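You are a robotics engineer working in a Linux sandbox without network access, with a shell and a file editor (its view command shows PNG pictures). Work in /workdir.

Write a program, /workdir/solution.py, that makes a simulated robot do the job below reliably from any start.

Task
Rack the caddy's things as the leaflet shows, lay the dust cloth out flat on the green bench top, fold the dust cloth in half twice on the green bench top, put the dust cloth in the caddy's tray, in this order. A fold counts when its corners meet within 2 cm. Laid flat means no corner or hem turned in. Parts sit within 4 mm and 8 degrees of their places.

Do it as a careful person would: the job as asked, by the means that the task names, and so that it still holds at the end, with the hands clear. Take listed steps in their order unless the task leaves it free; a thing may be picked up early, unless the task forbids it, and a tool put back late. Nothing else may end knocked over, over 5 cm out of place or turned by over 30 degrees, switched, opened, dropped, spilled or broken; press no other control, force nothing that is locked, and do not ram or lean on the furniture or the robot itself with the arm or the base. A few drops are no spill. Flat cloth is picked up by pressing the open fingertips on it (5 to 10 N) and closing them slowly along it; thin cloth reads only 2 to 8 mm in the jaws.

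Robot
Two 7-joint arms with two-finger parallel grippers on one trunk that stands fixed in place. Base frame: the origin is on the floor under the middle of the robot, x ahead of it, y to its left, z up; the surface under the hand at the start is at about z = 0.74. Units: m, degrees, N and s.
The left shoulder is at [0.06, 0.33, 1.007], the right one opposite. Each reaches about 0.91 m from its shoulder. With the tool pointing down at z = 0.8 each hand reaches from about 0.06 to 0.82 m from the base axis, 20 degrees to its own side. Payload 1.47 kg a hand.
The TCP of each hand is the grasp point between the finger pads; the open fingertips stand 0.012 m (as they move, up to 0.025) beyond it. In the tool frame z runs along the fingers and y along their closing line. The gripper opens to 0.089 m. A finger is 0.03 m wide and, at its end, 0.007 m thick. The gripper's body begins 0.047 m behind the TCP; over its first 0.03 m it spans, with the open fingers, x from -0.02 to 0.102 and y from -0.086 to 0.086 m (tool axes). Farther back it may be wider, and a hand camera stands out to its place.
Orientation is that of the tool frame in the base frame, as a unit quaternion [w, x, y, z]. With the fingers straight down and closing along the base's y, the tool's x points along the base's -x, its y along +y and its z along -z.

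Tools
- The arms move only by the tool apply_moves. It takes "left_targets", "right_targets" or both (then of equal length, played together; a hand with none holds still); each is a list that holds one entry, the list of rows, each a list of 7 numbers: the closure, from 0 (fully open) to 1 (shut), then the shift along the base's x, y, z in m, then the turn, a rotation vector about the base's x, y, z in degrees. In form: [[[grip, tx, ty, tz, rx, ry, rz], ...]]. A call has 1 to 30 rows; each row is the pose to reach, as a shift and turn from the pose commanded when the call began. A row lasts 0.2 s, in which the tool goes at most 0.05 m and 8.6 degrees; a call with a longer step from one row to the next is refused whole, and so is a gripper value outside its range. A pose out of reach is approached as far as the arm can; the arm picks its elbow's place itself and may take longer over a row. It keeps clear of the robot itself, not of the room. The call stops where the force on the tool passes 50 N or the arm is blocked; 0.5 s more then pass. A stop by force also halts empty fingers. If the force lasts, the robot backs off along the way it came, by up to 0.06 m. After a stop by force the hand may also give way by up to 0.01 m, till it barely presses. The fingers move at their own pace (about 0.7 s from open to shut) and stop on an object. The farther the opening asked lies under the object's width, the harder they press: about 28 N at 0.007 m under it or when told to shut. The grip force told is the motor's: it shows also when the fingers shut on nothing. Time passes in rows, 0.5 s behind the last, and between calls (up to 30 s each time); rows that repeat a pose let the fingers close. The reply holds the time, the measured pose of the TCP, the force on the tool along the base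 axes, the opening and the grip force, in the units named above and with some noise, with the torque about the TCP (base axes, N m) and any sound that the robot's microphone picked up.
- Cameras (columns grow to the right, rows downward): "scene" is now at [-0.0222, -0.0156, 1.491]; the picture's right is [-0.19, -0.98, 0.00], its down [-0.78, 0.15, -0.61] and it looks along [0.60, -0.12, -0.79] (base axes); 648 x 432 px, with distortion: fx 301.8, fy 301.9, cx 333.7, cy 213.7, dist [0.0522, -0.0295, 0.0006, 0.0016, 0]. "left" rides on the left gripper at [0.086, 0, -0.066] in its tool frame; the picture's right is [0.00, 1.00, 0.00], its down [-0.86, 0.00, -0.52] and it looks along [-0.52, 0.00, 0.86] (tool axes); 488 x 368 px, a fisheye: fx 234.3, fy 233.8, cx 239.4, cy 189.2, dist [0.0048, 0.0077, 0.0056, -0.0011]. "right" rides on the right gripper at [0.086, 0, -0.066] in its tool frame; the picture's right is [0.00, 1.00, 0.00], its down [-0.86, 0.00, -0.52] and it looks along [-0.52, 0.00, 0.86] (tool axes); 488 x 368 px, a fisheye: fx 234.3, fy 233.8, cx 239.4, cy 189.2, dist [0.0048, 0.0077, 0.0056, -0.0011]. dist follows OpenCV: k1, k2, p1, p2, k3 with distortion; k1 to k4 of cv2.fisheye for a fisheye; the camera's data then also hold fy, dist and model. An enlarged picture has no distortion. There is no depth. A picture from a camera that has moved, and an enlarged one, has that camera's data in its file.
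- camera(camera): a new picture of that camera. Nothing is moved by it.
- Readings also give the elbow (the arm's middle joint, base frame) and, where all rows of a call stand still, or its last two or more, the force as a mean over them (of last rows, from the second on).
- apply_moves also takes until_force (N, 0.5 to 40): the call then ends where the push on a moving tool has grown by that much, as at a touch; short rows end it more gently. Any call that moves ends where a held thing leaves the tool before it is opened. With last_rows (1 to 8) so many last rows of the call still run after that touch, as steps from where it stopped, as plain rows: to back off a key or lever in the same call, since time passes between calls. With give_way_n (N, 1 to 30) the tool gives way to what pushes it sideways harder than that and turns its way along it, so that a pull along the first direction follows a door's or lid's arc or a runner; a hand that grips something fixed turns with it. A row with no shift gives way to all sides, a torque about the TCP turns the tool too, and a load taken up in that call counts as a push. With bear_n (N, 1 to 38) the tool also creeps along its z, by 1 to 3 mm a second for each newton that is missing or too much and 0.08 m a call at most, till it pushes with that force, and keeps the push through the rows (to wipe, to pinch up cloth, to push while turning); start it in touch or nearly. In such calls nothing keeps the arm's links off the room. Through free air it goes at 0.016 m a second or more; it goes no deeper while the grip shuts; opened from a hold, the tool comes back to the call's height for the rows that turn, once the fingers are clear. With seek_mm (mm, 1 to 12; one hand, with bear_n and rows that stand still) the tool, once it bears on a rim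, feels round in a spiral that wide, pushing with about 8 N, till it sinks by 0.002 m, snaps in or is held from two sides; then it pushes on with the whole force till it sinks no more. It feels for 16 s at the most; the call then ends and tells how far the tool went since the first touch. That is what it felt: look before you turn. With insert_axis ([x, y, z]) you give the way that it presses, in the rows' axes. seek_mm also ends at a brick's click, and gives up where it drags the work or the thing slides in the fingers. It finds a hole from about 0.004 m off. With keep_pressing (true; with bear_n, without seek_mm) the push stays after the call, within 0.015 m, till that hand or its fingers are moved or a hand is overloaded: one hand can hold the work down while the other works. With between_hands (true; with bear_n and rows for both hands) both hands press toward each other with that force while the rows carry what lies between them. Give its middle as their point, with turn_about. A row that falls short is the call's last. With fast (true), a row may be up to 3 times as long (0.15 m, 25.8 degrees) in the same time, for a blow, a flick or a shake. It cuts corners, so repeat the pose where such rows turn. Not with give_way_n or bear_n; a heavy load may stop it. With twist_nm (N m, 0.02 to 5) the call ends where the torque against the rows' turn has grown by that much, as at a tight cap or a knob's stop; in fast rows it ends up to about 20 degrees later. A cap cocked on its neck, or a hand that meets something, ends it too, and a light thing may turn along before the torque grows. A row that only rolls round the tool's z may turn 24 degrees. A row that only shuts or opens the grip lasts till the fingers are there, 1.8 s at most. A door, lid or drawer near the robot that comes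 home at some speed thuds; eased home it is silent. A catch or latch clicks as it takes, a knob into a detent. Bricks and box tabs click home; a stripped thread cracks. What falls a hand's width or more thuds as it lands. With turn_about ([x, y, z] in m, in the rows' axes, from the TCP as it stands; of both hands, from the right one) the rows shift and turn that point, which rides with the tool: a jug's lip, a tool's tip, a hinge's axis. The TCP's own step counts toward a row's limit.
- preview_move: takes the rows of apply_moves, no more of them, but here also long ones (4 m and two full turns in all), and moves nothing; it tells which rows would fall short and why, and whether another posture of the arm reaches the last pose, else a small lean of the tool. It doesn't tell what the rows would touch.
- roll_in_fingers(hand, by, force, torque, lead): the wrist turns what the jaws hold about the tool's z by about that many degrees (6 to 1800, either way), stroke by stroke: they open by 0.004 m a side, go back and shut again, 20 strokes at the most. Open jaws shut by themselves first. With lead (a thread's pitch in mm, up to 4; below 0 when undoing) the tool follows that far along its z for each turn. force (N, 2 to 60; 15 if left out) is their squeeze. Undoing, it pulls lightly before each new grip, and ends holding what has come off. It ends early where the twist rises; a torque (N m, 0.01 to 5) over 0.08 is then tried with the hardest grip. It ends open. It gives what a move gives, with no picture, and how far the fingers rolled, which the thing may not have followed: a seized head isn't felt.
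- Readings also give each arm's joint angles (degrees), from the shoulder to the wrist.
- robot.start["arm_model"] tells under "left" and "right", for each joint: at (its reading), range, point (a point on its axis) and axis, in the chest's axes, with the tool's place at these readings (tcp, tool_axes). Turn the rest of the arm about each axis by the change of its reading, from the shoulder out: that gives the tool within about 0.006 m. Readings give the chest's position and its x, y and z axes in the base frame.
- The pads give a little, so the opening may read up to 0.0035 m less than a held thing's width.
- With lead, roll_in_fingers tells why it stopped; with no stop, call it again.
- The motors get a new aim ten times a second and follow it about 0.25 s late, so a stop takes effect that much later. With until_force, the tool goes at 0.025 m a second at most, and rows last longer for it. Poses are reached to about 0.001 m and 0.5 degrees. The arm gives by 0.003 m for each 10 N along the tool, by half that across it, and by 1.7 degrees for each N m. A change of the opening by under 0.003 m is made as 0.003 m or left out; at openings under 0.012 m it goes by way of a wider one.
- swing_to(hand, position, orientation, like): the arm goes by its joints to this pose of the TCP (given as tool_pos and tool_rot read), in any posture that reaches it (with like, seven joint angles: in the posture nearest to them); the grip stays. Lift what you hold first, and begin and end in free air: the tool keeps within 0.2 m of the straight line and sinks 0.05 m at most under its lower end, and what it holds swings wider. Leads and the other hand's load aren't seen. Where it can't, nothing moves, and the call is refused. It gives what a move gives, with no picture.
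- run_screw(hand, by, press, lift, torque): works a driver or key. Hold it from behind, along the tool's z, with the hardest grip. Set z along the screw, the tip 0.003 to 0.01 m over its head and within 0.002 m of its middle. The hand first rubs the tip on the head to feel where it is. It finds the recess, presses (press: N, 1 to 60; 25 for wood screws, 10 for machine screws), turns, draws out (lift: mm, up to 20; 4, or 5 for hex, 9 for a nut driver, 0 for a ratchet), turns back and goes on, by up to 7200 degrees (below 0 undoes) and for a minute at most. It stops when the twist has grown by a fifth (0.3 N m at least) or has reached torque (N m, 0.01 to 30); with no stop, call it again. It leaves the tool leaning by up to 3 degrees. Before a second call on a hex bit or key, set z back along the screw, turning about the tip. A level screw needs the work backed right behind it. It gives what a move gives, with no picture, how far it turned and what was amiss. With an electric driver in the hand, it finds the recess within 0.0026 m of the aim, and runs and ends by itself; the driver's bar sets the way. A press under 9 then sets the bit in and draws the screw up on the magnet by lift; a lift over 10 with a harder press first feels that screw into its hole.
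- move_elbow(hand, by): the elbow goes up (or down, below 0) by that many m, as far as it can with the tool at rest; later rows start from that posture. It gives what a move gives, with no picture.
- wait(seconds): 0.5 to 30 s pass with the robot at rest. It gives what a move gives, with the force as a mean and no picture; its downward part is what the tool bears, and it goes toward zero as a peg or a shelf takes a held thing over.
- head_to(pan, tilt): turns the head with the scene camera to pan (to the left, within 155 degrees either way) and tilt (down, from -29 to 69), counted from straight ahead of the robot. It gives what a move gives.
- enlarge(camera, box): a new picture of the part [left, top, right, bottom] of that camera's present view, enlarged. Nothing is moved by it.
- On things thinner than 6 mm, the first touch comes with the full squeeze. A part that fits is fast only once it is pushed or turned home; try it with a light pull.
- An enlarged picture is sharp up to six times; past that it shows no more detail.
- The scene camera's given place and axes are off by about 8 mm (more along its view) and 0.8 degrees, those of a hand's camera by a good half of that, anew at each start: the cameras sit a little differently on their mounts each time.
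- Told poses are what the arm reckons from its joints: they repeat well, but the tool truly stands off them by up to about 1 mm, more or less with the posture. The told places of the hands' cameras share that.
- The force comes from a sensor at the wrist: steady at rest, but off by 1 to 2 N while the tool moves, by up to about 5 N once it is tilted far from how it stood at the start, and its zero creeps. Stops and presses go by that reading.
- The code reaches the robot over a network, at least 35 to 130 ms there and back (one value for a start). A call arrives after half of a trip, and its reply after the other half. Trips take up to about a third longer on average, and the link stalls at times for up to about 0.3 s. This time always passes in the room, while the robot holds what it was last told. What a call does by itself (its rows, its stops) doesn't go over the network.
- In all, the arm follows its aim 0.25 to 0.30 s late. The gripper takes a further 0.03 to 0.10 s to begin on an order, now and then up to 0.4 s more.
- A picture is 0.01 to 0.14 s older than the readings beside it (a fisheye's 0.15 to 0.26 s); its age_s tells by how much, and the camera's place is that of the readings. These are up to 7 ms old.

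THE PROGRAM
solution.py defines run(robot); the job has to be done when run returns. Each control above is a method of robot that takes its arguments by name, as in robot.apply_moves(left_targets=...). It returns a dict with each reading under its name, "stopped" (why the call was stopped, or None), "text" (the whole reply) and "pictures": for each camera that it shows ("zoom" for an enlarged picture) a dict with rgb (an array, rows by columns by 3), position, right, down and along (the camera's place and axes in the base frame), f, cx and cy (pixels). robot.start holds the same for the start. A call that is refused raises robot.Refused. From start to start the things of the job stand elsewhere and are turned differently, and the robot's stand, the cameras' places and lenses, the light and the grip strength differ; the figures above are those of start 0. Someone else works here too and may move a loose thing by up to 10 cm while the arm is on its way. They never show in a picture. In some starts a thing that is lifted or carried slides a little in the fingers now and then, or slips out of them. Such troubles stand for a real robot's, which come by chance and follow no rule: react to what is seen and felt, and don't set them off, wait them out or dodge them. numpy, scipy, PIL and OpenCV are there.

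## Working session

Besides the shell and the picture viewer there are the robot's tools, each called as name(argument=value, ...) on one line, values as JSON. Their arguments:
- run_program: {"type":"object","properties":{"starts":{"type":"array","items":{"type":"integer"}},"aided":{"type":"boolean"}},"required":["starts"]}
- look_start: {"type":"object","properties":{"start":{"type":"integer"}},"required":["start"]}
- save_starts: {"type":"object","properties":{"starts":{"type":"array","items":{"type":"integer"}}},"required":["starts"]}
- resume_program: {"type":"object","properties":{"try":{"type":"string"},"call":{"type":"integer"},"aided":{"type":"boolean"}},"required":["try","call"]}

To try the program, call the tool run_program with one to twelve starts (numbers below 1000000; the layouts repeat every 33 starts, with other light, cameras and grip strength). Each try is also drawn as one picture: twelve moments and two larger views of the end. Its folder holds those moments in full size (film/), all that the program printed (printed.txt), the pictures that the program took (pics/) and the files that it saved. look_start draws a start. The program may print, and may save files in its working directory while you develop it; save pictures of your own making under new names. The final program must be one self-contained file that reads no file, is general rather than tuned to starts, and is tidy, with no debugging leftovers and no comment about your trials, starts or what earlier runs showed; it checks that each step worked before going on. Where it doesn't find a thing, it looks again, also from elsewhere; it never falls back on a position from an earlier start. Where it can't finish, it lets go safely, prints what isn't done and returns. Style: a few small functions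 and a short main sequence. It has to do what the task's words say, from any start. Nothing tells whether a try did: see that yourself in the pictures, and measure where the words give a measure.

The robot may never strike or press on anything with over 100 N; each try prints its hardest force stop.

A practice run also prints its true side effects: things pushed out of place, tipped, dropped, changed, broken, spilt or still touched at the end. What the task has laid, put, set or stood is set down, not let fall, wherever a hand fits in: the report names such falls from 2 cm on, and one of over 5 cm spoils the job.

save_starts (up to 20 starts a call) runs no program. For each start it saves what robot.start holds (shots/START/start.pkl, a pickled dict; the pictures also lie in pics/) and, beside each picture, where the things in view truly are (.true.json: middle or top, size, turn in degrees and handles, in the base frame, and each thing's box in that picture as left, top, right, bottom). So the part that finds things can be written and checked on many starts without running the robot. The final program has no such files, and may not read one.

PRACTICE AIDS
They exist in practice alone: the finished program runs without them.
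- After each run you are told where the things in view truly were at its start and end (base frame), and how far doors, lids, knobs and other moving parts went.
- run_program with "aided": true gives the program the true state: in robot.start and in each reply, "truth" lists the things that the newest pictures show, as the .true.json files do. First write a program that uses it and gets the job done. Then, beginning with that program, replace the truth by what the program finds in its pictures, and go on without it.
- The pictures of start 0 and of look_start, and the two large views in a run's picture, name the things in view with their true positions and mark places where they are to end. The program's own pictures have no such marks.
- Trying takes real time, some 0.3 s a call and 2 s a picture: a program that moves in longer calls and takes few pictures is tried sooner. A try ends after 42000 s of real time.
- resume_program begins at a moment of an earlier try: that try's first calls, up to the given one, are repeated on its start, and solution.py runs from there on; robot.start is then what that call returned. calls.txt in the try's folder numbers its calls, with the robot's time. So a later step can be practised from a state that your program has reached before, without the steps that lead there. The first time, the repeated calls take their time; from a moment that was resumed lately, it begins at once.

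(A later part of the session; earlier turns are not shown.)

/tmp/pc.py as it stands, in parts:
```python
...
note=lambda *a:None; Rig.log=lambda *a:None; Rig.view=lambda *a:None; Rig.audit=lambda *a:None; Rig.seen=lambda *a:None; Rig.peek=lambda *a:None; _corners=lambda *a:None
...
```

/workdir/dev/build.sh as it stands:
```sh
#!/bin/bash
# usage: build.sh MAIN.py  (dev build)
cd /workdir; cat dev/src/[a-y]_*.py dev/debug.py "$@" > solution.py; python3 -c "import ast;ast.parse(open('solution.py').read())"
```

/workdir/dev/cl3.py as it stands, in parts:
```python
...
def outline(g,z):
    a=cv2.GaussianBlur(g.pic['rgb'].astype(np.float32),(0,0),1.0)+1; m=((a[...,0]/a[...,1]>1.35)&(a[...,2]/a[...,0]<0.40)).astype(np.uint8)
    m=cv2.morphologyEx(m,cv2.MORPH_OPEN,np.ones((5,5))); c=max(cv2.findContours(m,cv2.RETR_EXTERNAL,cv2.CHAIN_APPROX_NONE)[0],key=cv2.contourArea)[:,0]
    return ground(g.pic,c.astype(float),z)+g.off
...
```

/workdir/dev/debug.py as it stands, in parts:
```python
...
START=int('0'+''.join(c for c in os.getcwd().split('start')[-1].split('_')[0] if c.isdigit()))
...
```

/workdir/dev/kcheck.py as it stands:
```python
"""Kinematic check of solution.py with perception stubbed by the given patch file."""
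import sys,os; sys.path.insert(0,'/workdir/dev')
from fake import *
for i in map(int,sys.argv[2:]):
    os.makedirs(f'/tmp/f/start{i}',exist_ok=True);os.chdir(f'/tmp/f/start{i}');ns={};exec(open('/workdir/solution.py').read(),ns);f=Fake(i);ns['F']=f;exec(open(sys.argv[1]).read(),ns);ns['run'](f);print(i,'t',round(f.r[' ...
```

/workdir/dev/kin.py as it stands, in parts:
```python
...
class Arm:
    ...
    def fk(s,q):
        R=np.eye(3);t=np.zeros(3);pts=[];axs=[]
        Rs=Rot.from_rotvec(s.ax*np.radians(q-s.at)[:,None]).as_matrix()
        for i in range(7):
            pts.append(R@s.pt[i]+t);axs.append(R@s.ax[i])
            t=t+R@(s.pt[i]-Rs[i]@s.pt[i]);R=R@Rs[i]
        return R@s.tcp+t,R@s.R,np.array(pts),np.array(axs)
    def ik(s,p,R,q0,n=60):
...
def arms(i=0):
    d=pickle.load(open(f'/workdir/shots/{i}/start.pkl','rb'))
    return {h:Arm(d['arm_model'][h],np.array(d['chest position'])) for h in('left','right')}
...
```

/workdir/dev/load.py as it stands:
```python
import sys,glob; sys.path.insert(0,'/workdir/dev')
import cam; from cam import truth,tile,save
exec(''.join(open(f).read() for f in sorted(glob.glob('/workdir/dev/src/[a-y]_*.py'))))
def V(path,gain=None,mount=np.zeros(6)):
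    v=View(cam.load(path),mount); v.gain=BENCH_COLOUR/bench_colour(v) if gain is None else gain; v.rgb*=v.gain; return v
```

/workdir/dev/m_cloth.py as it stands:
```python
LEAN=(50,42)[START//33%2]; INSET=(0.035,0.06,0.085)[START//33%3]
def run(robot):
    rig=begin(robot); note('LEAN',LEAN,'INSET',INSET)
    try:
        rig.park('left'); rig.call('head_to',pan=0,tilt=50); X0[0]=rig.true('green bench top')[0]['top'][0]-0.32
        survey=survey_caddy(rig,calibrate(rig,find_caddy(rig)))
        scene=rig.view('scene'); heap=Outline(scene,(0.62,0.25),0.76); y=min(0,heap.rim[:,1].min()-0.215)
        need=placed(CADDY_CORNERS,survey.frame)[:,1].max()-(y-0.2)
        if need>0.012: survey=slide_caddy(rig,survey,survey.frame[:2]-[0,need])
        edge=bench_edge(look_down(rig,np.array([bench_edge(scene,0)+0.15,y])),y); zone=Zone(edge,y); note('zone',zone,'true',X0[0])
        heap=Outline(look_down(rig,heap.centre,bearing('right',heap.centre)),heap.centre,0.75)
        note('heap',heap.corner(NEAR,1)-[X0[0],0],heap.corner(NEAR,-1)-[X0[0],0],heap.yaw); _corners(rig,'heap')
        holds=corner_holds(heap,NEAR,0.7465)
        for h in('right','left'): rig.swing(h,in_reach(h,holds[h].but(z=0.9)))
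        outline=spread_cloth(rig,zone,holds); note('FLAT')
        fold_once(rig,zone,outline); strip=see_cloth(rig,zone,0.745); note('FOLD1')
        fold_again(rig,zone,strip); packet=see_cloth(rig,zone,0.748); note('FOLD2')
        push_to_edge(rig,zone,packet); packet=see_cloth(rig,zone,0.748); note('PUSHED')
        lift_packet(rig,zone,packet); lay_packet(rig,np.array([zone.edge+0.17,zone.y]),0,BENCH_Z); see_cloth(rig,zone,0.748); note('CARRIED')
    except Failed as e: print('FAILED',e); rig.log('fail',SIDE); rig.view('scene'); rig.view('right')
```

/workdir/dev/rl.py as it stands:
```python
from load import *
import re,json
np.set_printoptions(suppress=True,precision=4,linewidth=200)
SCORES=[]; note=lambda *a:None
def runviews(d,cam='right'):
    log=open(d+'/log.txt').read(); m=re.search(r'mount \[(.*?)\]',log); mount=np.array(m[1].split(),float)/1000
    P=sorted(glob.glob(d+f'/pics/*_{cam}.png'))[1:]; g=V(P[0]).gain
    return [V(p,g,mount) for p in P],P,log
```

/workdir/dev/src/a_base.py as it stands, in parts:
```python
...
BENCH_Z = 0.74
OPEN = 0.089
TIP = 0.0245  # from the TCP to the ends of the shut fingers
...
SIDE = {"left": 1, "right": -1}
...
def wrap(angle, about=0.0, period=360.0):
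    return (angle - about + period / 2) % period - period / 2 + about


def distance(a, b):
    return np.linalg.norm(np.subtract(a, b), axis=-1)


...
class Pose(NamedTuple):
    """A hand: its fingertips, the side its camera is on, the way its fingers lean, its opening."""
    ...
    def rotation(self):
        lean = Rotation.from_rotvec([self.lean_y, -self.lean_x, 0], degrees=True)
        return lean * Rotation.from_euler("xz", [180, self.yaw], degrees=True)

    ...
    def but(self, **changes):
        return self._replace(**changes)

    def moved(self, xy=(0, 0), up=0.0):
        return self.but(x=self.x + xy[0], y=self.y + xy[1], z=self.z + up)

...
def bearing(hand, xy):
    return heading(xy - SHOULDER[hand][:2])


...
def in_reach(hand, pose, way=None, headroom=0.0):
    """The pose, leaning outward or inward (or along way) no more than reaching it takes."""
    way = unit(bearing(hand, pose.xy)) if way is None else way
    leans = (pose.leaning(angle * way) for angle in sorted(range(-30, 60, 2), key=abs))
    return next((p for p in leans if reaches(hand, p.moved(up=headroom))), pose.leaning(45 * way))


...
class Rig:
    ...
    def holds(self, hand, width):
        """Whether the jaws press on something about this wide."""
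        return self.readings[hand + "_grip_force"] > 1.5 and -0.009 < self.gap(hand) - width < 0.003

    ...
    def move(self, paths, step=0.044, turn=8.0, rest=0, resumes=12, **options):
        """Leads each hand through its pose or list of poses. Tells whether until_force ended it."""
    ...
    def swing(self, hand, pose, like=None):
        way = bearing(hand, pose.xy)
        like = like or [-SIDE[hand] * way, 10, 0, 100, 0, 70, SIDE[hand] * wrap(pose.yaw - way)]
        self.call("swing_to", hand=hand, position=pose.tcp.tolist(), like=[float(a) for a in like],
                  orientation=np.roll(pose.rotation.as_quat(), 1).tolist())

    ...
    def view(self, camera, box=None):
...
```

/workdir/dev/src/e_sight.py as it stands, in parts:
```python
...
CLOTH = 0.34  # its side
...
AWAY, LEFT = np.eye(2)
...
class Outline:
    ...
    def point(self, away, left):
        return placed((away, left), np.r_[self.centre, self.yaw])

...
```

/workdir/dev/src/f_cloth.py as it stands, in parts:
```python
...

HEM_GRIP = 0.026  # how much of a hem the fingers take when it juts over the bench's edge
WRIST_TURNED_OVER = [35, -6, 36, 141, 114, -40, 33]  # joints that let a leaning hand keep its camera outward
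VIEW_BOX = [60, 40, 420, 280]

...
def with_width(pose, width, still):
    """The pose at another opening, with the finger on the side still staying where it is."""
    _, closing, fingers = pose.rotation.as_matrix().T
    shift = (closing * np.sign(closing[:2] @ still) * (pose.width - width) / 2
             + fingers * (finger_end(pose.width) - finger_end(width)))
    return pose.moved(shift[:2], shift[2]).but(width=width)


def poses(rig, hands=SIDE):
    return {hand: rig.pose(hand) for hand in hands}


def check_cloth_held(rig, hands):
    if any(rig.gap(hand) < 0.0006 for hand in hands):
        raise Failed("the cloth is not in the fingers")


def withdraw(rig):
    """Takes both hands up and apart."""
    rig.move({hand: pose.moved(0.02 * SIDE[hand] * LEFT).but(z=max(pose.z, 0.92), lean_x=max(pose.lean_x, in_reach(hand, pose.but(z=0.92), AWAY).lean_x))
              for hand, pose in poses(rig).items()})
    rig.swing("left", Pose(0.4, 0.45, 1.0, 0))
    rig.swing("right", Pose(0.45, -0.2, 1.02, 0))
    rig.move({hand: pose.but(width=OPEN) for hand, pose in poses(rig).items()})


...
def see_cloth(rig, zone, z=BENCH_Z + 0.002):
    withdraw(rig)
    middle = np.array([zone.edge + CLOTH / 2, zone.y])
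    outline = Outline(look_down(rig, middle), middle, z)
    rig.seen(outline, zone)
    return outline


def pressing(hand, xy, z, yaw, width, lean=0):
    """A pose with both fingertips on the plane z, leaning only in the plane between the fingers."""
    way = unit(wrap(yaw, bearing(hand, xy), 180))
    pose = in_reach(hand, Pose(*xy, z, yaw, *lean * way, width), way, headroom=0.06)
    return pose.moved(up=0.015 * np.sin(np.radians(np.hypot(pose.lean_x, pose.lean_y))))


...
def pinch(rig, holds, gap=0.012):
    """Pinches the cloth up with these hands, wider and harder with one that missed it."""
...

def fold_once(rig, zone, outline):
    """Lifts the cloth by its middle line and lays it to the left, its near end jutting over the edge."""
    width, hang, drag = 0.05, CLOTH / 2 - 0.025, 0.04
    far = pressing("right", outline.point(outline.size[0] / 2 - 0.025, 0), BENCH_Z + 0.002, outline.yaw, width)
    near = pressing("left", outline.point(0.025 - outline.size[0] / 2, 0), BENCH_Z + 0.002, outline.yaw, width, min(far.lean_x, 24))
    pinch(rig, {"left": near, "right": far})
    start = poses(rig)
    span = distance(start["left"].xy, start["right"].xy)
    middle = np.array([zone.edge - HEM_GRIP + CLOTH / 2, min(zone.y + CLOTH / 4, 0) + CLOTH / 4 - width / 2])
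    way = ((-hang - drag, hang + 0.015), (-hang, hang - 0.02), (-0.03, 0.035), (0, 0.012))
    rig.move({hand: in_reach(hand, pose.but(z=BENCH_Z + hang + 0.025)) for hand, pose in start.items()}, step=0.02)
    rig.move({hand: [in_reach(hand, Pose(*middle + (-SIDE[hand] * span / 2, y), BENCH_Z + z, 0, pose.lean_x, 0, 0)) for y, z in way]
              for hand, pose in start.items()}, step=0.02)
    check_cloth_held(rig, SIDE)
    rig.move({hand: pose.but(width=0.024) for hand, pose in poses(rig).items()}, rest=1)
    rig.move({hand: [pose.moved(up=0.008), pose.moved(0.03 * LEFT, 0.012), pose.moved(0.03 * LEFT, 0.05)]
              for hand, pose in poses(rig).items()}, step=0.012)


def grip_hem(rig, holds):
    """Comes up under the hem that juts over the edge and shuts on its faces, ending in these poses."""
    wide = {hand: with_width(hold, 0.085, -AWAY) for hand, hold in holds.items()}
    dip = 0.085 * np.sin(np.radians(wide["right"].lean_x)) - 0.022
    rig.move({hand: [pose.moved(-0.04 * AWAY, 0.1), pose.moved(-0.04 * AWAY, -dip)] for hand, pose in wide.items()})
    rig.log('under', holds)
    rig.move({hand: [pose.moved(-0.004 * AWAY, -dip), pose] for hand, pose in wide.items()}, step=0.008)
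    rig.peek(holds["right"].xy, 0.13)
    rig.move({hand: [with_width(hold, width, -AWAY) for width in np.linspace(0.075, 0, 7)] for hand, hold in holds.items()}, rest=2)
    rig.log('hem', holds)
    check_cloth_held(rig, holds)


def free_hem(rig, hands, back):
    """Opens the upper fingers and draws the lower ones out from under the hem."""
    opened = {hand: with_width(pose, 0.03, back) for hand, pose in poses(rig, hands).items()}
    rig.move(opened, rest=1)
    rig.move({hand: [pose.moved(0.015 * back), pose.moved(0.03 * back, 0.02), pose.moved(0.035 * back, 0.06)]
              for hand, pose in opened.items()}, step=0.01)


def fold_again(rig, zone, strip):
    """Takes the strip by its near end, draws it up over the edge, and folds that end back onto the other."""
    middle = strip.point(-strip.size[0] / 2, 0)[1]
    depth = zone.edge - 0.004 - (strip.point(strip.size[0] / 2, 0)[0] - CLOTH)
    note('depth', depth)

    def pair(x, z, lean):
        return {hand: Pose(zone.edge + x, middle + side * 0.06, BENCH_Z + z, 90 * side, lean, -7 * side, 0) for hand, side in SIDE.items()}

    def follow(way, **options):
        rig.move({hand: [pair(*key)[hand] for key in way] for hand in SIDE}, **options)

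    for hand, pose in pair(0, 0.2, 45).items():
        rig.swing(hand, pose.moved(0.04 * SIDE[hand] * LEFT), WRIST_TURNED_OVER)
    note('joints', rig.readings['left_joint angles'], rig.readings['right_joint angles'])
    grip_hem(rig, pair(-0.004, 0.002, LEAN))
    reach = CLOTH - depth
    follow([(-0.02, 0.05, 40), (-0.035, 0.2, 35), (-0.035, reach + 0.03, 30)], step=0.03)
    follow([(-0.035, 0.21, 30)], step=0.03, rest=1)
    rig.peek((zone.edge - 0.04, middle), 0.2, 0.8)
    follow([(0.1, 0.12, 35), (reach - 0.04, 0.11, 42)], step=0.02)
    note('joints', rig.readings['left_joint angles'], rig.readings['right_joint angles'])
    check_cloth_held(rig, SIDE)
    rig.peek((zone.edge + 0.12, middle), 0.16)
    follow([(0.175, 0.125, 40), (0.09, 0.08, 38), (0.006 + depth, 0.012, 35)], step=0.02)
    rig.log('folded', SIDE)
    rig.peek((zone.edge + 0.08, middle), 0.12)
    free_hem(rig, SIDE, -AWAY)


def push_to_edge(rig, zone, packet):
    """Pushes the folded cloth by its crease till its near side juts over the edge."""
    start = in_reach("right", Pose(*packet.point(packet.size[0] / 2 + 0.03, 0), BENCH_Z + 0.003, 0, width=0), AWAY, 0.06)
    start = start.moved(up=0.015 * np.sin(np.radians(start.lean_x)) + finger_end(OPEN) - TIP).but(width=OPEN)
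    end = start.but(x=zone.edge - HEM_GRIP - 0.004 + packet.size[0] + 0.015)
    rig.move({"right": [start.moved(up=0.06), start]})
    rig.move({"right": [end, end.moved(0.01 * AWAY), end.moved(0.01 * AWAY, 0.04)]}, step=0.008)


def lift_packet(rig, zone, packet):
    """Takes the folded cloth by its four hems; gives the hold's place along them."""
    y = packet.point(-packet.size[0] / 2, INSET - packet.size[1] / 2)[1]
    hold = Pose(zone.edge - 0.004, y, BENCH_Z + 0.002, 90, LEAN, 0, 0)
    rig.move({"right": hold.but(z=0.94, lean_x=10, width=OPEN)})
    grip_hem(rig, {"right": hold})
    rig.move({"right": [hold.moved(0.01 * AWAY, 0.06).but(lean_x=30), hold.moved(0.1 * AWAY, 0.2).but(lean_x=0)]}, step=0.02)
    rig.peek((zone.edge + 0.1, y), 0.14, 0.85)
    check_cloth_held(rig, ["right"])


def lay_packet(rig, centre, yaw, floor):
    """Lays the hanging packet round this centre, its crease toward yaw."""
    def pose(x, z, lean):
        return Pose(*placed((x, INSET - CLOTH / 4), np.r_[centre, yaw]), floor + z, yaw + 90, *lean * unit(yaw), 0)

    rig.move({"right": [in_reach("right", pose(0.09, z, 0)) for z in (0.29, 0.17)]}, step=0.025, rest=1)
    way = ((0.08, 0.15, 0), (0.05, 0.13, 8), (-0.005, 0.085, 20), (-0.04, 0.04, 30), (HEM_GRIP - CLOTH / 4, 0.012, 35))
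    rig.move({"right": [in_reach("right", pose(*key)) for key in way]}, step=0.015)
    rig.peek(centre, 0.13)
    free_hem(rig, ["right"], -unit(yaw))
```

```bash
cd /workdir/dev; cat > /tmp/t.py <<'E'
from rl import *
import kin
A=kin.arms(0)
def track(hand,q,ps):
    out=[];worst=0;ey=[]
    for a,b in zip(ps,ps[1:]):
        for p in np.linspace(a,b,12):
            p=Pose(*p); q,e=A[hand].ik(p.tcp,p.rotation.as_matrix(),q); worst=max(worst,e); ey.append(A[hand].fk(q)[2][3][1]*SIDE[hand])
        out.append(q[[2,3,4,5,6]].round().astype(int).tolist())
    return out,worst,min(ey)
for L in(50,60):
 for hand,x0,ym in(('right',.25,.02),('right',.35,-.06),('right',.4,-.125),('right',.4,0),('right',.5,0),('left',.4,-.125),('left',.5,0)):
    s=SIDE[hand]; P=lambda x,z,l:Pose(x0+x,ym+s*.06,.74+z,90*s,l,-7*s,0)
    ps=[P(0,.15,50),P(-.03,-.01,50),P(0,.33,L),P(-.02,.27,L),P(.27,.11,L),P(.03,.012,38)]
    like=np.array([-25,35,70,150,-125,60,-120.])
    q,e=A[hand].ik(ps[0].tcp,ps[0].rotation.as_matrix(),like,200)
    o,w,ey=track(hand,q,ps); print(L,hand[0],x0,ym,round(max(e,w),3),round(ey,2),str([q.round().astype(int).tolist()]+o).replace(' ',''))
E
./py /tmp/t.py
```

```text
50 r 0.25 0.02 0.0 0.22 [[-49,37,138,162,-80,78,-131],[129,158,-83,36,-97],[153,145,-68,102,-153],[151,152,-68,98,-144],[87,140,-122,64,-152],[88,161,-111,77,-125]]
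50 r 0.35 -0.06 0.004 0.21 [[-86,53,137,173,-98,64,-151],[117,164,-124,33,-78],[153,154,-75,92,-173],[150,163,-78,92,-166],[85,132,-131,62,-173],[84,165,-131,74,-153]]
50 r 0.4 -0.125 0.071 0.41 [[-111,55,130,174,-110,46,-164],[75,172,-150,60,-112],[149,157,-90,111,-173],[143,168,-90,102,-173],[63,121,-128,27,-158],[80,157,-137,32,-134]]
50 r 0.4 0 0.008 0.16 [[-71,33,123,157,-102,56,-144],[125,149,-124,25,-80],[-29,145,-73,66,-173],[-33,153,-79,66,-165],[-121,113,-118,38,-158],[-111,146,-119,44,-134]]
50 r 0.5 0 0.029 0.33 [[-64,15,102,142,-108,34,-144],[58,144,-136,60,-123],[127,134,-87,67,-173],[123,142,-94,66,-170],[50,91,-111,33,-173],[56,131,-118,37,-145]]
50 l 0.4 -0.125 0.0 0.25 [[-21,24,89,136,-95,60,-140],[58,136,-116,74,-119],[124,125,-79,75,-165],[120,132,-81,71,-156],[57,99,-112,50,-162],[63,129,-109,57,-139]]
50 l 0.5 0 0.029 0.33 [[-65,15,102,143,-108,34,-144],[58,145,-136,60,-123],[127,134,-87,67,-173],[123,142,-94,66,-170],[50,91,-111,33,-173],[56,131,-118,37,-145]]
60 r 0.25 0.02 0.0 0.22 [[-49,37,138,162,-80,78,-131],[129,158,-83,36,-97],[154,149,-73,106,-148],[151,154,-72,101,-138],[80,143,-130,66,-137],[88,160,-109,71,-123]]
60 r 0.35 -0.06 0.0 0.21 [[-86,53,137,173,-98,64,-151],[117,164,-124,33,-78],[159,161,-80,84,-170],[158,169,-82,83,-161],[75,134,-142,53,-147],[86,162,-125,55,-139]]
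60 r 0.4 -0.125 0.062 0.42 [[-111,55,130,174,-110,46,-164],[75,172,-150,60,-112],[150,165,-89,83,-173],[149,175,-90,71,-173],[70,127,-147,41,-149],[81,159,-135,39,-143]]
60 r 0.4 0 0.0 0.16 [[-71,33,123,157,-102,56,-144],[125,149,-124,25,-80],[147,150,-88,76,-165],[145,157,-91,75,-155],[61,118,-136,48,-145],[72,147,-119,47,-136]]
60 r 0.5 0 0.0 0.33 [[-64,15,102,142,-108,34,-144],[58,144,-136,60,-123],[134,140,-95,57,-168],[132,147,-101,55,-157],[54,96,-134,40,-157],[61,132,-119,42,-148]]
60 l 0.4 -0.125 0.0 0.25 [[-21,24,89,136,-95,60,-140],[58,136,-116,74,-119],[125,130,-88,78,-157],[121,136,-89,74,-147],[53,102,-126,54,-149],[63,129,-109,57,-139]]
60 l 0.5 0 0.0 0.33 [[-65,15,102,143,-108,34,-144],[58,145,-136,60,-123],[134,140,-95,56,-168],[132,147,-101,55,-157],[54,96,-134,40,-157],[61,132,-119,41,-148]]
```

```bash
cd /workdir/dev; cat > /tmp/t.py <<'E'
from rl import *
import kin
A=kin.arms(0)
def hem(hand,x,y,z,lean,splay):
    s=SIDE[hand]; R=Rotation.from_euler('y',-lean,degrees=True)*Rotation.from_euler('x',-s*splay,degrees=True)*Pose(0,0,0,90*s).rotation
    return np.r_[x,y,z]-R.apply([0,0,TIP]),R
def track(hand,q,ps):
    out=[];worst=0;Q=[]
    for a,b in zip(ps,ps[1:]):
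        for p in np.linspace(a,b,10):
            t,R=hem(hand,*p); q,e=A[hand].ik(t,R.as_matrix(),q); worst=max(worst,e); Q.append(q)
        out.append(q[[3,4,5,6]].round().astype(int).tolist())
    return out,worst,np.array(Q)
for L,k in((40,.7),(40,1.0),(32,1.0)):
 for x0,ym in((.25,.02),(.35,-.06),(.35,0),(.4,-.125),(.4,0),(.5,0)):
  QQ={};line=f'{L} {k} {x0} {ym}'
  for hand in SIDE:
    s=SIDE[hand]; b=bearing(hand,np.array([x0+.03,ym+s*.06])); sp=k*np.degrees(np.arctan(np.sin(np.radians(L))*np.tan(np.radians(abs(b))))); P=lambda x,z,l:np.array([x0+x,ym+s*.06,.74+z,l,sp*l/L])
    ps=[P(0,.15,0),P(0,.12,L),P(-.04,-.0,L),P(0,.33,15),P(-.03,.24,15),P(.27,.11,25),P(.03,.012,L-5)]
    like=np.array([-s*b,10,0,100,0,70,s*wrap(90*s-b)]); t,R=hem(hand,*ps[0]); q,e=A[hand].ik(t,R.as_matrix(),like,200)
    o,w,Q=track(hand,q,ps); QQ[hand]=Q; line+=f" | {hand[0]} sp{sp:.0f} e{w:.3f} max{Q[:,3].max():.0f},{abs(Q[:,4]).max():.0f},{Q[:,6].max():.0f} jump{abs(np.diff(Q,axis=0)).max():.0f}"
  def pts(h,q):
    t,R,p,_=A[h].fk(q); c=[p[3],p[5],p[6],t-.12*R[:,2]]; return np.concatenate([np.linspace(a,b,6) for a,b in zip(c,c[1:])])
  print(line,'dist',round(min(np.linalg.norm(pts('left',a)[:,None]-pts('right',b),axis=2).min() for a,b in zip(QQ['left'],QQ['right'])),3))
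E
./py /tmp/t.py
```

```text
40 0.7 0.25 0.02 | l sp25 e0.555 max179,173,173 jump201 | r sp28 e0.098 max179,130,173 jump41 dist 0.074
40 0.7 0.35 -0.06 | l sp23 e0.000 max168,40,173 jump32 | r sp16 e0.046 max179,67,173 jump48 dist 0.12
40 0.7 0.35 0 | l sp20 e0.000 max177,28,173 jump38 | r sp20 e0.000 max177,28,173 jump38 dist 0.12
40 0.7 0.4 -0.125 | l sp24 e0.339 max152,166,173 jump108 | r sp10 e0.042 max179,15,147 jump73 dist 0.12
40 0.7 0.4 0 | l sp18 e0.000 max169,45,173 jump43 | r sp18 e0.000 max169,45,173 jump43 dist 0.12
40 0.7 0.5 0 | l sp14 e0.216 max152,154,173 jump74 | r sp14 e0.216 max152,154,173 jump74 dist 0.12
40 1.0 0.25 0.02 | l sp36 e0.537 max179,173,173 jump209 | r sp40 e0.095 max179,173,173 jump39 dist 0.108
40 1.0 0.35 -0.06 | l sp34 e0.000 max171,135,151 jump42 | r sp23 e0.075 max179,66,173 jump70 dist 0.12
40 1.0 0.35 0 | l sp28 e0.011 max179,173,141 jump46 | r sp28 e0.011 max179,173,141 jump46 dist 0.12
40 1.0 0.4 -0.125 | l sp34 e0.079 max154,150,173 jump73 | r sp14 e0.055 max179,60,126 jump37 dist 0.12
40 1.0 0.4 0 | l sp25 e0.000 max171,33,136 jump24 | r sp25 e0.000 max171,33,137 jump25 dist 0.12
40 1.0 0.5 0 | l sp20 e0.022 max153,135,173 jump68 | r sp20 e0.036 max152,135,173 jump69 dist 0.12
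32 1.0 0.25 0.02 | l sp31 e0.471 max179,173,173 jump230 | r sp35 e0.084 max179,136,173 jump40 dist 0.12
32 1.0 0.35 -0.06 | l sp29 e0.000 max169,38,147 jump25 | r sp19 e0.048 max179,166,143 jump32 dist 0.12
32 1.0 0.35 0 | l sp24 e0.000 max176,71,135 jump30 | r sp24 e0.000 max176,70,135 jump29 dist 0.12
32 1.0 0.4 -0.125 | l sp29 e0.069 max152,139,173 jump70 | r sp12 e0.018 max179,34,116 jump22 dist 0.12
32 1.0 0.4 0 | l sp21 e0.000 max168,26,133 jump17 | r sp21 e0.000 max168,26,133 jump18 dist 0.12
32 1.0 0.5 0 | l sp17 e0.000 max151,61,154 jump24 | r sp17 e0.000 max151,60,155 jump24 dist 0.12
```

```bash
cd /workdir/runs; grep -h "^fold1 cloth" 01[2-5]_*/log.txt | sed 's/.*\]\] //' | awk '{printf "%s ",$1}'; echo; grep -h "^fold2 cloth" 01[2-5]_*/log.txt | sed 's/.*\]\] //' | awk '{printf "%s ",$1}'; echo; grep -h "RESULT\|^VAR\|^variant" 012_*/log.txt 014_*/log.txt | tr '\n' ';' | sed 's/RESULT //g' | cut -c1-900; ls 012_start*/pics | grep -c zoom.png; ls -d 012_*
```

```text
0.758 0.758 0.757 0.757 0.768 0.758 0.759 0.757 0.758 0.758 0.767 0.758 0.758 0.767 0.776 0.758 0.763 0.757 0.759 0.758 0.768 0.758 0.76 0.765 
0.768 0.776 0.776 0.78 0.775 0.768 0.776 0.783 0.765 0.774 0.783 0.768 0.769 0.777 0.774 0.785 0.782 0.779 0.795 0.781 0.767 0.773 0.777 
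fold1 10 8;fold2 35 0.28;carry 49 0.24;carry 47 0.24;fold1 9 10;fold2 29 0.27;carry 71 0.2;fold1 8 7;fold2 17;carry 41 0.27;carry 32 0.28;fold1 8 7;fold2 24 0.26;carry 21 0.27;carry 23 0.24;fold1 23 24;fold2 60 0.28;carry 52 0.24;carry 56 0.24;fold1 10 12;fold2 20 0.27;carry 33 0.28;carry 33 0.16;fold1 10 12;fold2 172 0.27 [[-22, 39, -7], [-30, 30, -7], [-30, 29, 10], [82, -98, 4]];carry 70 0.25 [[31, -28, -1], [-5, 28, -1], [-11, 28, 2], [-14, -29, 2]];fold1 10 9;fold2 175 0.27 [[-27, 31, -7], [-32, 23, -6], [-21, 45, 3], [80, -98, 11]];carry 64 0.26 [[-4, 16, -5], [-4, 1, -3], [1, 23, 2], [9, -41, 4]];fold1 9 10;fold2 28 0.28 [[3, 8, -1], [5, 11, 1], [-12, -11, -1], [5, -7, 0]];carry 34 0.26 [[9, 9, -1], [13, 13, 1], [-15, -7, -1], [-6, -15, 1]];fold1 11 8;fold2 171 0.28 [[-31, 29, -8], [-37, 22, -7], [-24, 38, 8], [91, -89, 6]];carry 41 0.25 [[22, 12, -3], [-18, 1, -3], [-6, 6, 3], [1
103
012_start10
012_start14
012_start19
012_start21
012_start28
012_start6
```

```bash
cd /workdir/runs; for d in 014_start* 015_start*; do echo "$d $(grep -h 'RESULT fold[12]' $d/log.txt | sed 's/RESULT //; s/, /,/g' | tr '\n' ';' | cut -c1-150)"; done; sed -n '/^def run/,$p' 015_start12/solution.py | cut -c1-200; sed -n '/^def mid2/,/^def /p' 015_start12/solution.py | cut -c1-220
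```

```text
014_start10 fold1 10 12;fold2 172 0.27 [[-22,39,-7],[-30,30,-7],[-30,29,10],[82,-98,4]];
014_start14 fold1 10 9;fold2 175 0.27 [[-27,31,-7],[-32,23,-6],[-21,45,3],[80,-98,11]];
014_start19 fold1 9 10;fold2 28 0.28 [[3,8,-1],[5,11,1],[-12,-11,-1],[5,-7,0]];
014_start21 fold1 11 8;fold2 171 0.28 [[-31,29,-8],[-37,22,-7],[-24,38,8],[91,-89,6]];
014_start28 fold1 24 24;fold2 169 0.25 [[-44,70,-16],[-50,48,-15],[32,-58,9],[62,-61,22]];
014_start6 fold1 8 10;fold2 39 0.28 [[1,6,-9],[-6,-1,-7],[-4,16,3],[10,-20,13]];
015_start1 fold1 11 10;fold2 17 0.27 [[3,6,-4],[-4,-1,-3],[-2,6,1],[4,-11,5]];
015_start10 fold1 71 23;fold2 230 0.31 [[9,40,-8],[-4,19,-7],[22,84,9],[-28,-142,4]];
015_start12 fold1 16 25;fold2 34 0.25 [[12,15,4],[-20,5,-6],[5,-11,-6],[3,-9,6]];
015_start14 fold1 18 19;fold2 14 0.25 [[6,1,6],[-4,0,4],[-7,-4,-6],[5,2,-4]];
015_start15 fold1 9 11;fold2 39 0.26 [[16,4,7],[-23,6,-3],[0,-8,-3],[9,-2,-1]];
015_start19 fold1 6 5;fold2 16 0.26 [[-4,5,1],[2,-2,3],[4,-9,-2],[-2,5,0]];
015_start20 fold1 11 12;fold2 40 0.25 [[-8,-12,0],[9,-13,1],[1,26,0],[0,-3,0]];
015_start21 fold1 11 10;fold2 87 0.27 [[-14,9,-6],[-20,1,-6],[-9,30,-6],[44,-39,20]];
015_start24 fold1 21 19;fold2 53 0.28 [[1,-9,-1],[-4,-28,0],[3,25,-1],[-2,12,1]];
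015_start28 fold1 12 13;fold2 22 0.27 [[-14,0,-1],[7,-7,1],[5,-7,-1],[2,13,0]];
015_start5 fold1 23 22;
015_start6 fold1 40 4;fold2 192 0.31 [[-7,36,-1],[-11,34,0],[4,62,-1],[14,-130,1]];
def run(robot):
    if '/runs/' in os.getcwd(): sys.stdout=open('log.txt','w',buffering=1)
    g=Rig(robot); v=V[START]; g.off=np.zeros(2)
    for h in SIDE: g.park(h)
    g.call('head_to',pan=0,tilt=50); g.scene=g.call('camera',camera='scene')['pictures']['scene']
    x0=g.thing('green bench top')['top'][0]-0.32; yc=float(np.clip(np.mean(g.thing('dust cloth')['own_corners'],0)[1]-0.345,-0.08,0.02)); c=[x0+0.17,yc,0.74]; print('at',x0,yc)
    try:
        C=from_tray(g,(1,2),dict(l='par',r='par'),0.045,yc,x0); way=1
        for k in range(3):
            C,wy=relay(g,C,'perp',0.05,0.055,yc,x0,way,f'lay{k+2}'); way=-wy
            if g.thing('dust cloth')['lies_open']>0.93: break
        else: return
        g.off=C.mean(0)[:2]-sides(outline(g,0.742),unit(90))[0]; print('off',g.off)
        fold1(g,C,c,max(x0+0.045,0.36 if v[0]=='B' else 0),way=-1 if v[0]=='B' else 1)
        if v[0]=='A':
            C=classic1(g,c,v[1])
            for side,q in v[2]:
                if spreadof(C)>80: break
                C=by_hem(g,c,q,side)
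        if v[0]=='B':
            CFG.update(spread=16,near=0.07,far=0.055); C=fold2(g,c,bias=0.004)
            for k in range(2):
                if spreadof(C)>80: break
                C=regrip(g,c)
        if v[0]=='E': mid_edge(g,c,x0)
    except Abort as e: print('ABORT',e); g.log('abort'); g.call('camera',camera='scene')
```

```bash
cd /workdir/dev; python3 - <<'E'
p='src/f_cloth.py'; s=open(p).read()
s=s.replace('HEM_GRIP = 0.026','HEM_GRIP = 0.026').replace('''WRIST_TURNED_OVER = [35, -6, 36, 141, 114, -40, 33]  # joints that let a leaning hand keep its camera outward
''','''ELBOW_OUT = [-25, 35, 70, 150, -125, 60]  # joints from which a hand can lean far over near the robot
''')
a=s.index('def fold_once'); b=s.index('def free_hem')
s=s[:a]+'''def fold_once(rig, zone, outline):
    """Lifts the cloth by its middle line and lays it to the left, its near end jutting over the edge."""
    width, hang, drag = 0.05, CLOTH / 2 - 0.025, 0.04
    far = pressing("right", outline.point(outline.size[0] / 2 - 0.02, 0), BENCH_Z + 0.002, outline.yaw, width)
    near = pressing("left", outline.point(0.018 - outline.size[0] / 2, 0), BENCH_Z + 0.002, outline.yaw, width, min(far.lean_x, 16))
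    pinch(rig, {"left": near, "right": far})
    start = poses(rig)
    span = distance(start["left"].xy, start["right"].xy)
    end = np.array([zone.edge - HEM_GRIP + 0.018, min(zone.y + CLOTH / 4, 0) + CLOTH / 4 - width / 2])
    way = ((-hang - drag, hang + 0.015), (-hang, hang - 0.02), (-0.03, 0.035), (0, 0.012))
    rig.move({hand: in_reach(hand, pose.but(z=BENCH_Z + hang + 0.025)) for hand, pose in start.items()}, step=0.02)
    rig.move({hand: [in_reach(hand, Pose(*end + (span * (hand == "right"), y), BENCH_Z + z, 0, pose.lean_x, 0, 0)) for y, z in way]
              for hand, pose in start.items()}, step=0.02)
    check_cloth_held(rig, SIDE)


def free_crease(rig, hands):
    rig.move({hand: pose.but(width=0.024) for hand, pose in poses(rig, hands).items()}, rest=1)
    rig.move({hand: [pose.moved(up=0.008), pose.moved(0.03 * LEFT, 0.012), pose.moved(0.03 * LEFT, 0.05)]
              for hand, pose in poses(rig, hands).items()}, step=0.012)


def grip_hem(rig, holds):
    """Comes up under the hem that juts over the edge and shuts on its faces, ending in these poses."""
    wide = {hand: with_width(hold, 0.085, -AWAY) for hand, hold in holds.items()}
    for hand, pose in wide.items():
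        rig.swing(hand, pose.moved((-0.02, 0.03 * SIDE[hand]), 0.1), [*ELBOW_OUT, -30 - SIDE[hand] * pose.yaw])
        note('joints', rig.readings[hand + '_joint angles'])

    def follow(way, **options):
        rig.move({hand: [pose.moved(x * AWAY, z) for x, z in way] for hand, pose in wide.items()}, **options)

    follow([(-0.03, 0.07), (-0.03, -0.02), (-0.018, -0.042), (-0.002, -0.042)], step=0.02)
    rig.log('under', holds); rig.view("right")
    follow([(-0.002, -0.032), (-0.008, -0.022), (-0.011, -0.011), (-0.008, -0.002), (0, 0)], step=0.005)
    rig.view("right")
    rig.move({hand: [with_width(hold, width, -AWAY) for width in np.linspace(0.075, 0, 7)] for hand, hold in holds.items()}, rest=2)
    rig.log('hem', holds); rig.view("right")
    check_cloth_held(rig, holds)


'''+s[b:]
a=s.index('def fold_again'); b=s.index('def push_to_edge')
s=s[:a]+'''def fold_again(rig, zone):
    """Takes the strip by its near end, draws it up over the edge, and folds that end back onto the other."""
    crease = rig.pose("left")
    hem, depth = crease.y + 0.025 - CLOTH / 2, HEM_GRIP - 0.004
    spots = [{"left": (0.145, 90, -7), "right": (0.025, -90, 7)}, {"right": (0.028, 90, 0)}, {"right": (0.07, 90, 0)}][VARIANT]
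    if VARIANT == 1:
        free_crease(rig, ["right"])
        rig.move({"left": crease.but(lean_x=0), "right": in_reach("right", rig.pose("right").moved(-0.12 * LEFT, 0.08))})
        rig.peek((zone.edge + 0.12, hem + 0.08), 0.16)
    else:
        free_crease(rig, SIDE)
        see_cloth(rig, zone, 0.745)
    note('FOLD1 hem', hem)

    def pair(x, z, lean):
        held = {hand: Pose(zone.edge + x, hem + y, BENCH_Z + z, yaw, lean, splay, 0) for hand, (y, yaw, splay) in spots.items()}
        if VARIANT == 1:
            held["left"] = in_reach("left", crease.but(x=crease.x + x + 0.004, z=BENCH_Z + z + 0.005, lean_x=0))
        return held

    def follow(way, **options):
        rig.move({hand: [pair(*key)[hand] for key in way] for hand in pair(*way[0])}, **options)

    grip_hem(rig, {hand: pair(-0.004, 0.002, 50)[hand] for hand in spots})
    reach, lean = CLOTH - depth, (60, 50, 40)[VARIANT]
    follow([(0, 0.05, 52), (0.03, 0.2, lean), (0.03, reach + 0.01, lean), (-0.025, reach + 0.02, lean)], step=0.03)
    follow([(-0.025, reach - 0.07, lean)], step=0.02, rest=1)
    rig.peek((zone.edge - 0.03, hem + 0.085), 0.16, 0.85)
    follow([(0.14, 0.13, lean), (reach - 0.04, 0.11, lean)], step=0.02)
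    note('joints', rig.readings['left_joint angles'], rig.readings['right_joint angles'])
    check_cloth_held(rig, spots)
    rig.peek((zone.edge + 0.12, hem + 0.085), 0.16)
    follow([(0.175, 0.125, lean), (0.09, 0.08, 48), (0.006 + depth, 0.014, 38)], step=0.02)
    rig.log('folded', SIDE)
    rig.peek((zone.edge + 0.08, hem + 0.085), 0.12)
    free_hem(rig, spots, -AWAY)
    if VARIANT == 1:
        free_crease(rig, ["left"])


'''+s[b:]
s=s.replace('''    hold = Pose(zone.edge - 0.004, y, BENCH_Z + 0.002, 90, LEAN, 0, 0)
    rig.move({"right": hold.but(z=0.94, lean_x=10, width=OPEN)})
''','''    hold = Pose(zone.edge - 0.004, y, BENCH_Z + 0.002, 90, 50, 0, 0)
''').replace("hold.moved(0.01 * AWAY, 0.06).but(lean_x=30), hold.moved(0.1 * AWAY, 0.2).but(lean_x=0)]","hold.moved(0.01 * AWAY, 0.06), hold.moved(0.1 * AWAY, 0.2).but(lean_x=30)]")
s=s.replace("in_reach(\"right\", pose(0.09, z, 0)) for z in (0.29, 0.17)","in_reach(\"right\", pose(0.09, z, 20)) for z in (0.25, 0.17)").replace("(0.08, 0.15, 0), (0.05, 0.13, 8), (-0.005, 0.085, 20)","(0.08, 0.15, 20), (0.05, 0.13, 22), (-0.005, 0.085, 26)")
open(p,'w').write(s)
p='m_cloth.py'; s=open(p).read()
s=s.replace("LEAN=(50,42)[START//33%2]; INSET=(0.035,0.06,0.085)[START//33%3]","VARIANT=START//33%3; INSET=(0.035,0.085)[START//99%2]").replace("note('LEAN',LEAN,","note('VARIANT',VARIANT,")
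s=s.replace("fold_once(rig,zone,outline); strip=see_cloth(rig,zone,0.745); note('FOLD1')","fold_once(rig,zone,outline)").replace("fold_again(rig,zone,strip)","fold_again(rig,zone)")
open(p,'w').write(s)
p='/tmp/pc.py'; s=open(p).read()
s=s.replace("][k-2]","][k-2+(VARIANT==1 and k>=4)]")
open(p,'w').write(s)
E
./build.sh dev/m_cloth.py; ./py kcheck.py /tmp/pc.py 1 21 5 43 52 39 80 90 86 2>&1 | cut -c1-130 | tail -50
```

```text
UNREACHABLE call 65 left [0.391 0.083 0.939] 0.006 [  67.  -27.  -27.  155.  -69.   32. -173.]
   in withdraw see_cloth 2
1 t 210 calls 90 bad 2
ARMS CLOSE call 62 0.116 ['fold_again', 'follow', 'mv']
ARMS CLOSE call 63 0.122 ['fold_again', 'free_hem', 'mv']
21 t 211 calls 90 bad 0
5 t 210 calls 90 bad 0
UNREACHABLE call 47 right [0.692 0.089 0.788] 0.002 [34. 78.  3. 23. -6. 71. 36.]
   in free_crease fold_again 5
ARMS CLOSE call 51 0.12 ['fold_again', 'grip_hem', 'follow']
ARMS CLOSE call 56 0.129 ['fold_again', 'follow', 'mv']
ARMS CLOSE call 57 0.123 ['fold_again', 'free_hem', 'mv']
43 t 199 calls 86 bad 5
ARMS CLOSE call 51 0.121 ['fold_again', 'grip_hem', 'follow']
ARMS CLOSE call 56 0.129 ['fold_again', 'follow', 'mv']
ARMS CLOSE call 57 0.123 ['fold_again', 'free_hem', 'mv']
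52 t 202 calls 86 bad 0
ARMS CLOSE call 51 0.121 ['fold_again', 'grip_hem', 'follow']
ARMS CLOSE call 56 0.129 ['fold_again', 'follow', 'mv']
ARMS CLOSE call 57 0.123 ['fold_again', 'free_hem', 'mv']
39 t 200 calls 86 bad 0
80 t 205 calls 88 bad 0
UNREACHABLE call 48 right [0.734 0.075 0.903] 0.104 [ 35.  90.   0.  -1. -13.  78.  35.]
   in withdraw see_cloth 2
90 t 207 calls 88 bad 2
86 t 206 calls 89 bad 0
```

```bash
cd /workdir/dev; python3 - <<'E'
p='src/f_cloth.py'; s=open(p).read()
a=s.index('    rig.move({hand: pose.moved(0.02 * SIDE[hand] * LEFT)'); b=s.index('    rig.swing("left", Pose(0.4')
s=s[:a]+'''    rig.move({hand: in_reach(hand, pose.moved(0.03 * SIDE[hand] * LEFT).but(z=max(pose.z, 0.87))) for hand, pose in poses(rig).items()})
'''+s[b:]
s=s.replace('''    rig.move({hand: [pose.moved(up=0.008), pose.moved(0.03 * LEFT, 0.012), pose.moved(0.03 * LEFT, 0.05)]
''','''    rig.move({hand: [in_reach(hand, pose.moved(y * LEFT, z)) for y, z in ((0, 0.008), (0.03, 0.012), (0.03, 0.05))]
''')
open(p,'w').write(s)
E
./build.sh dev/m_cloth.py; ./py kcheck.py /tmp/pc.py 1 43 90 2>&1 | grep -v CLOSE | cut -c1-130 | tail
```

```text
1 t 209 calls 90 bad 0
43 t 198 calls 86 bad 0
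90 t 206 calls 88 bad 0
```

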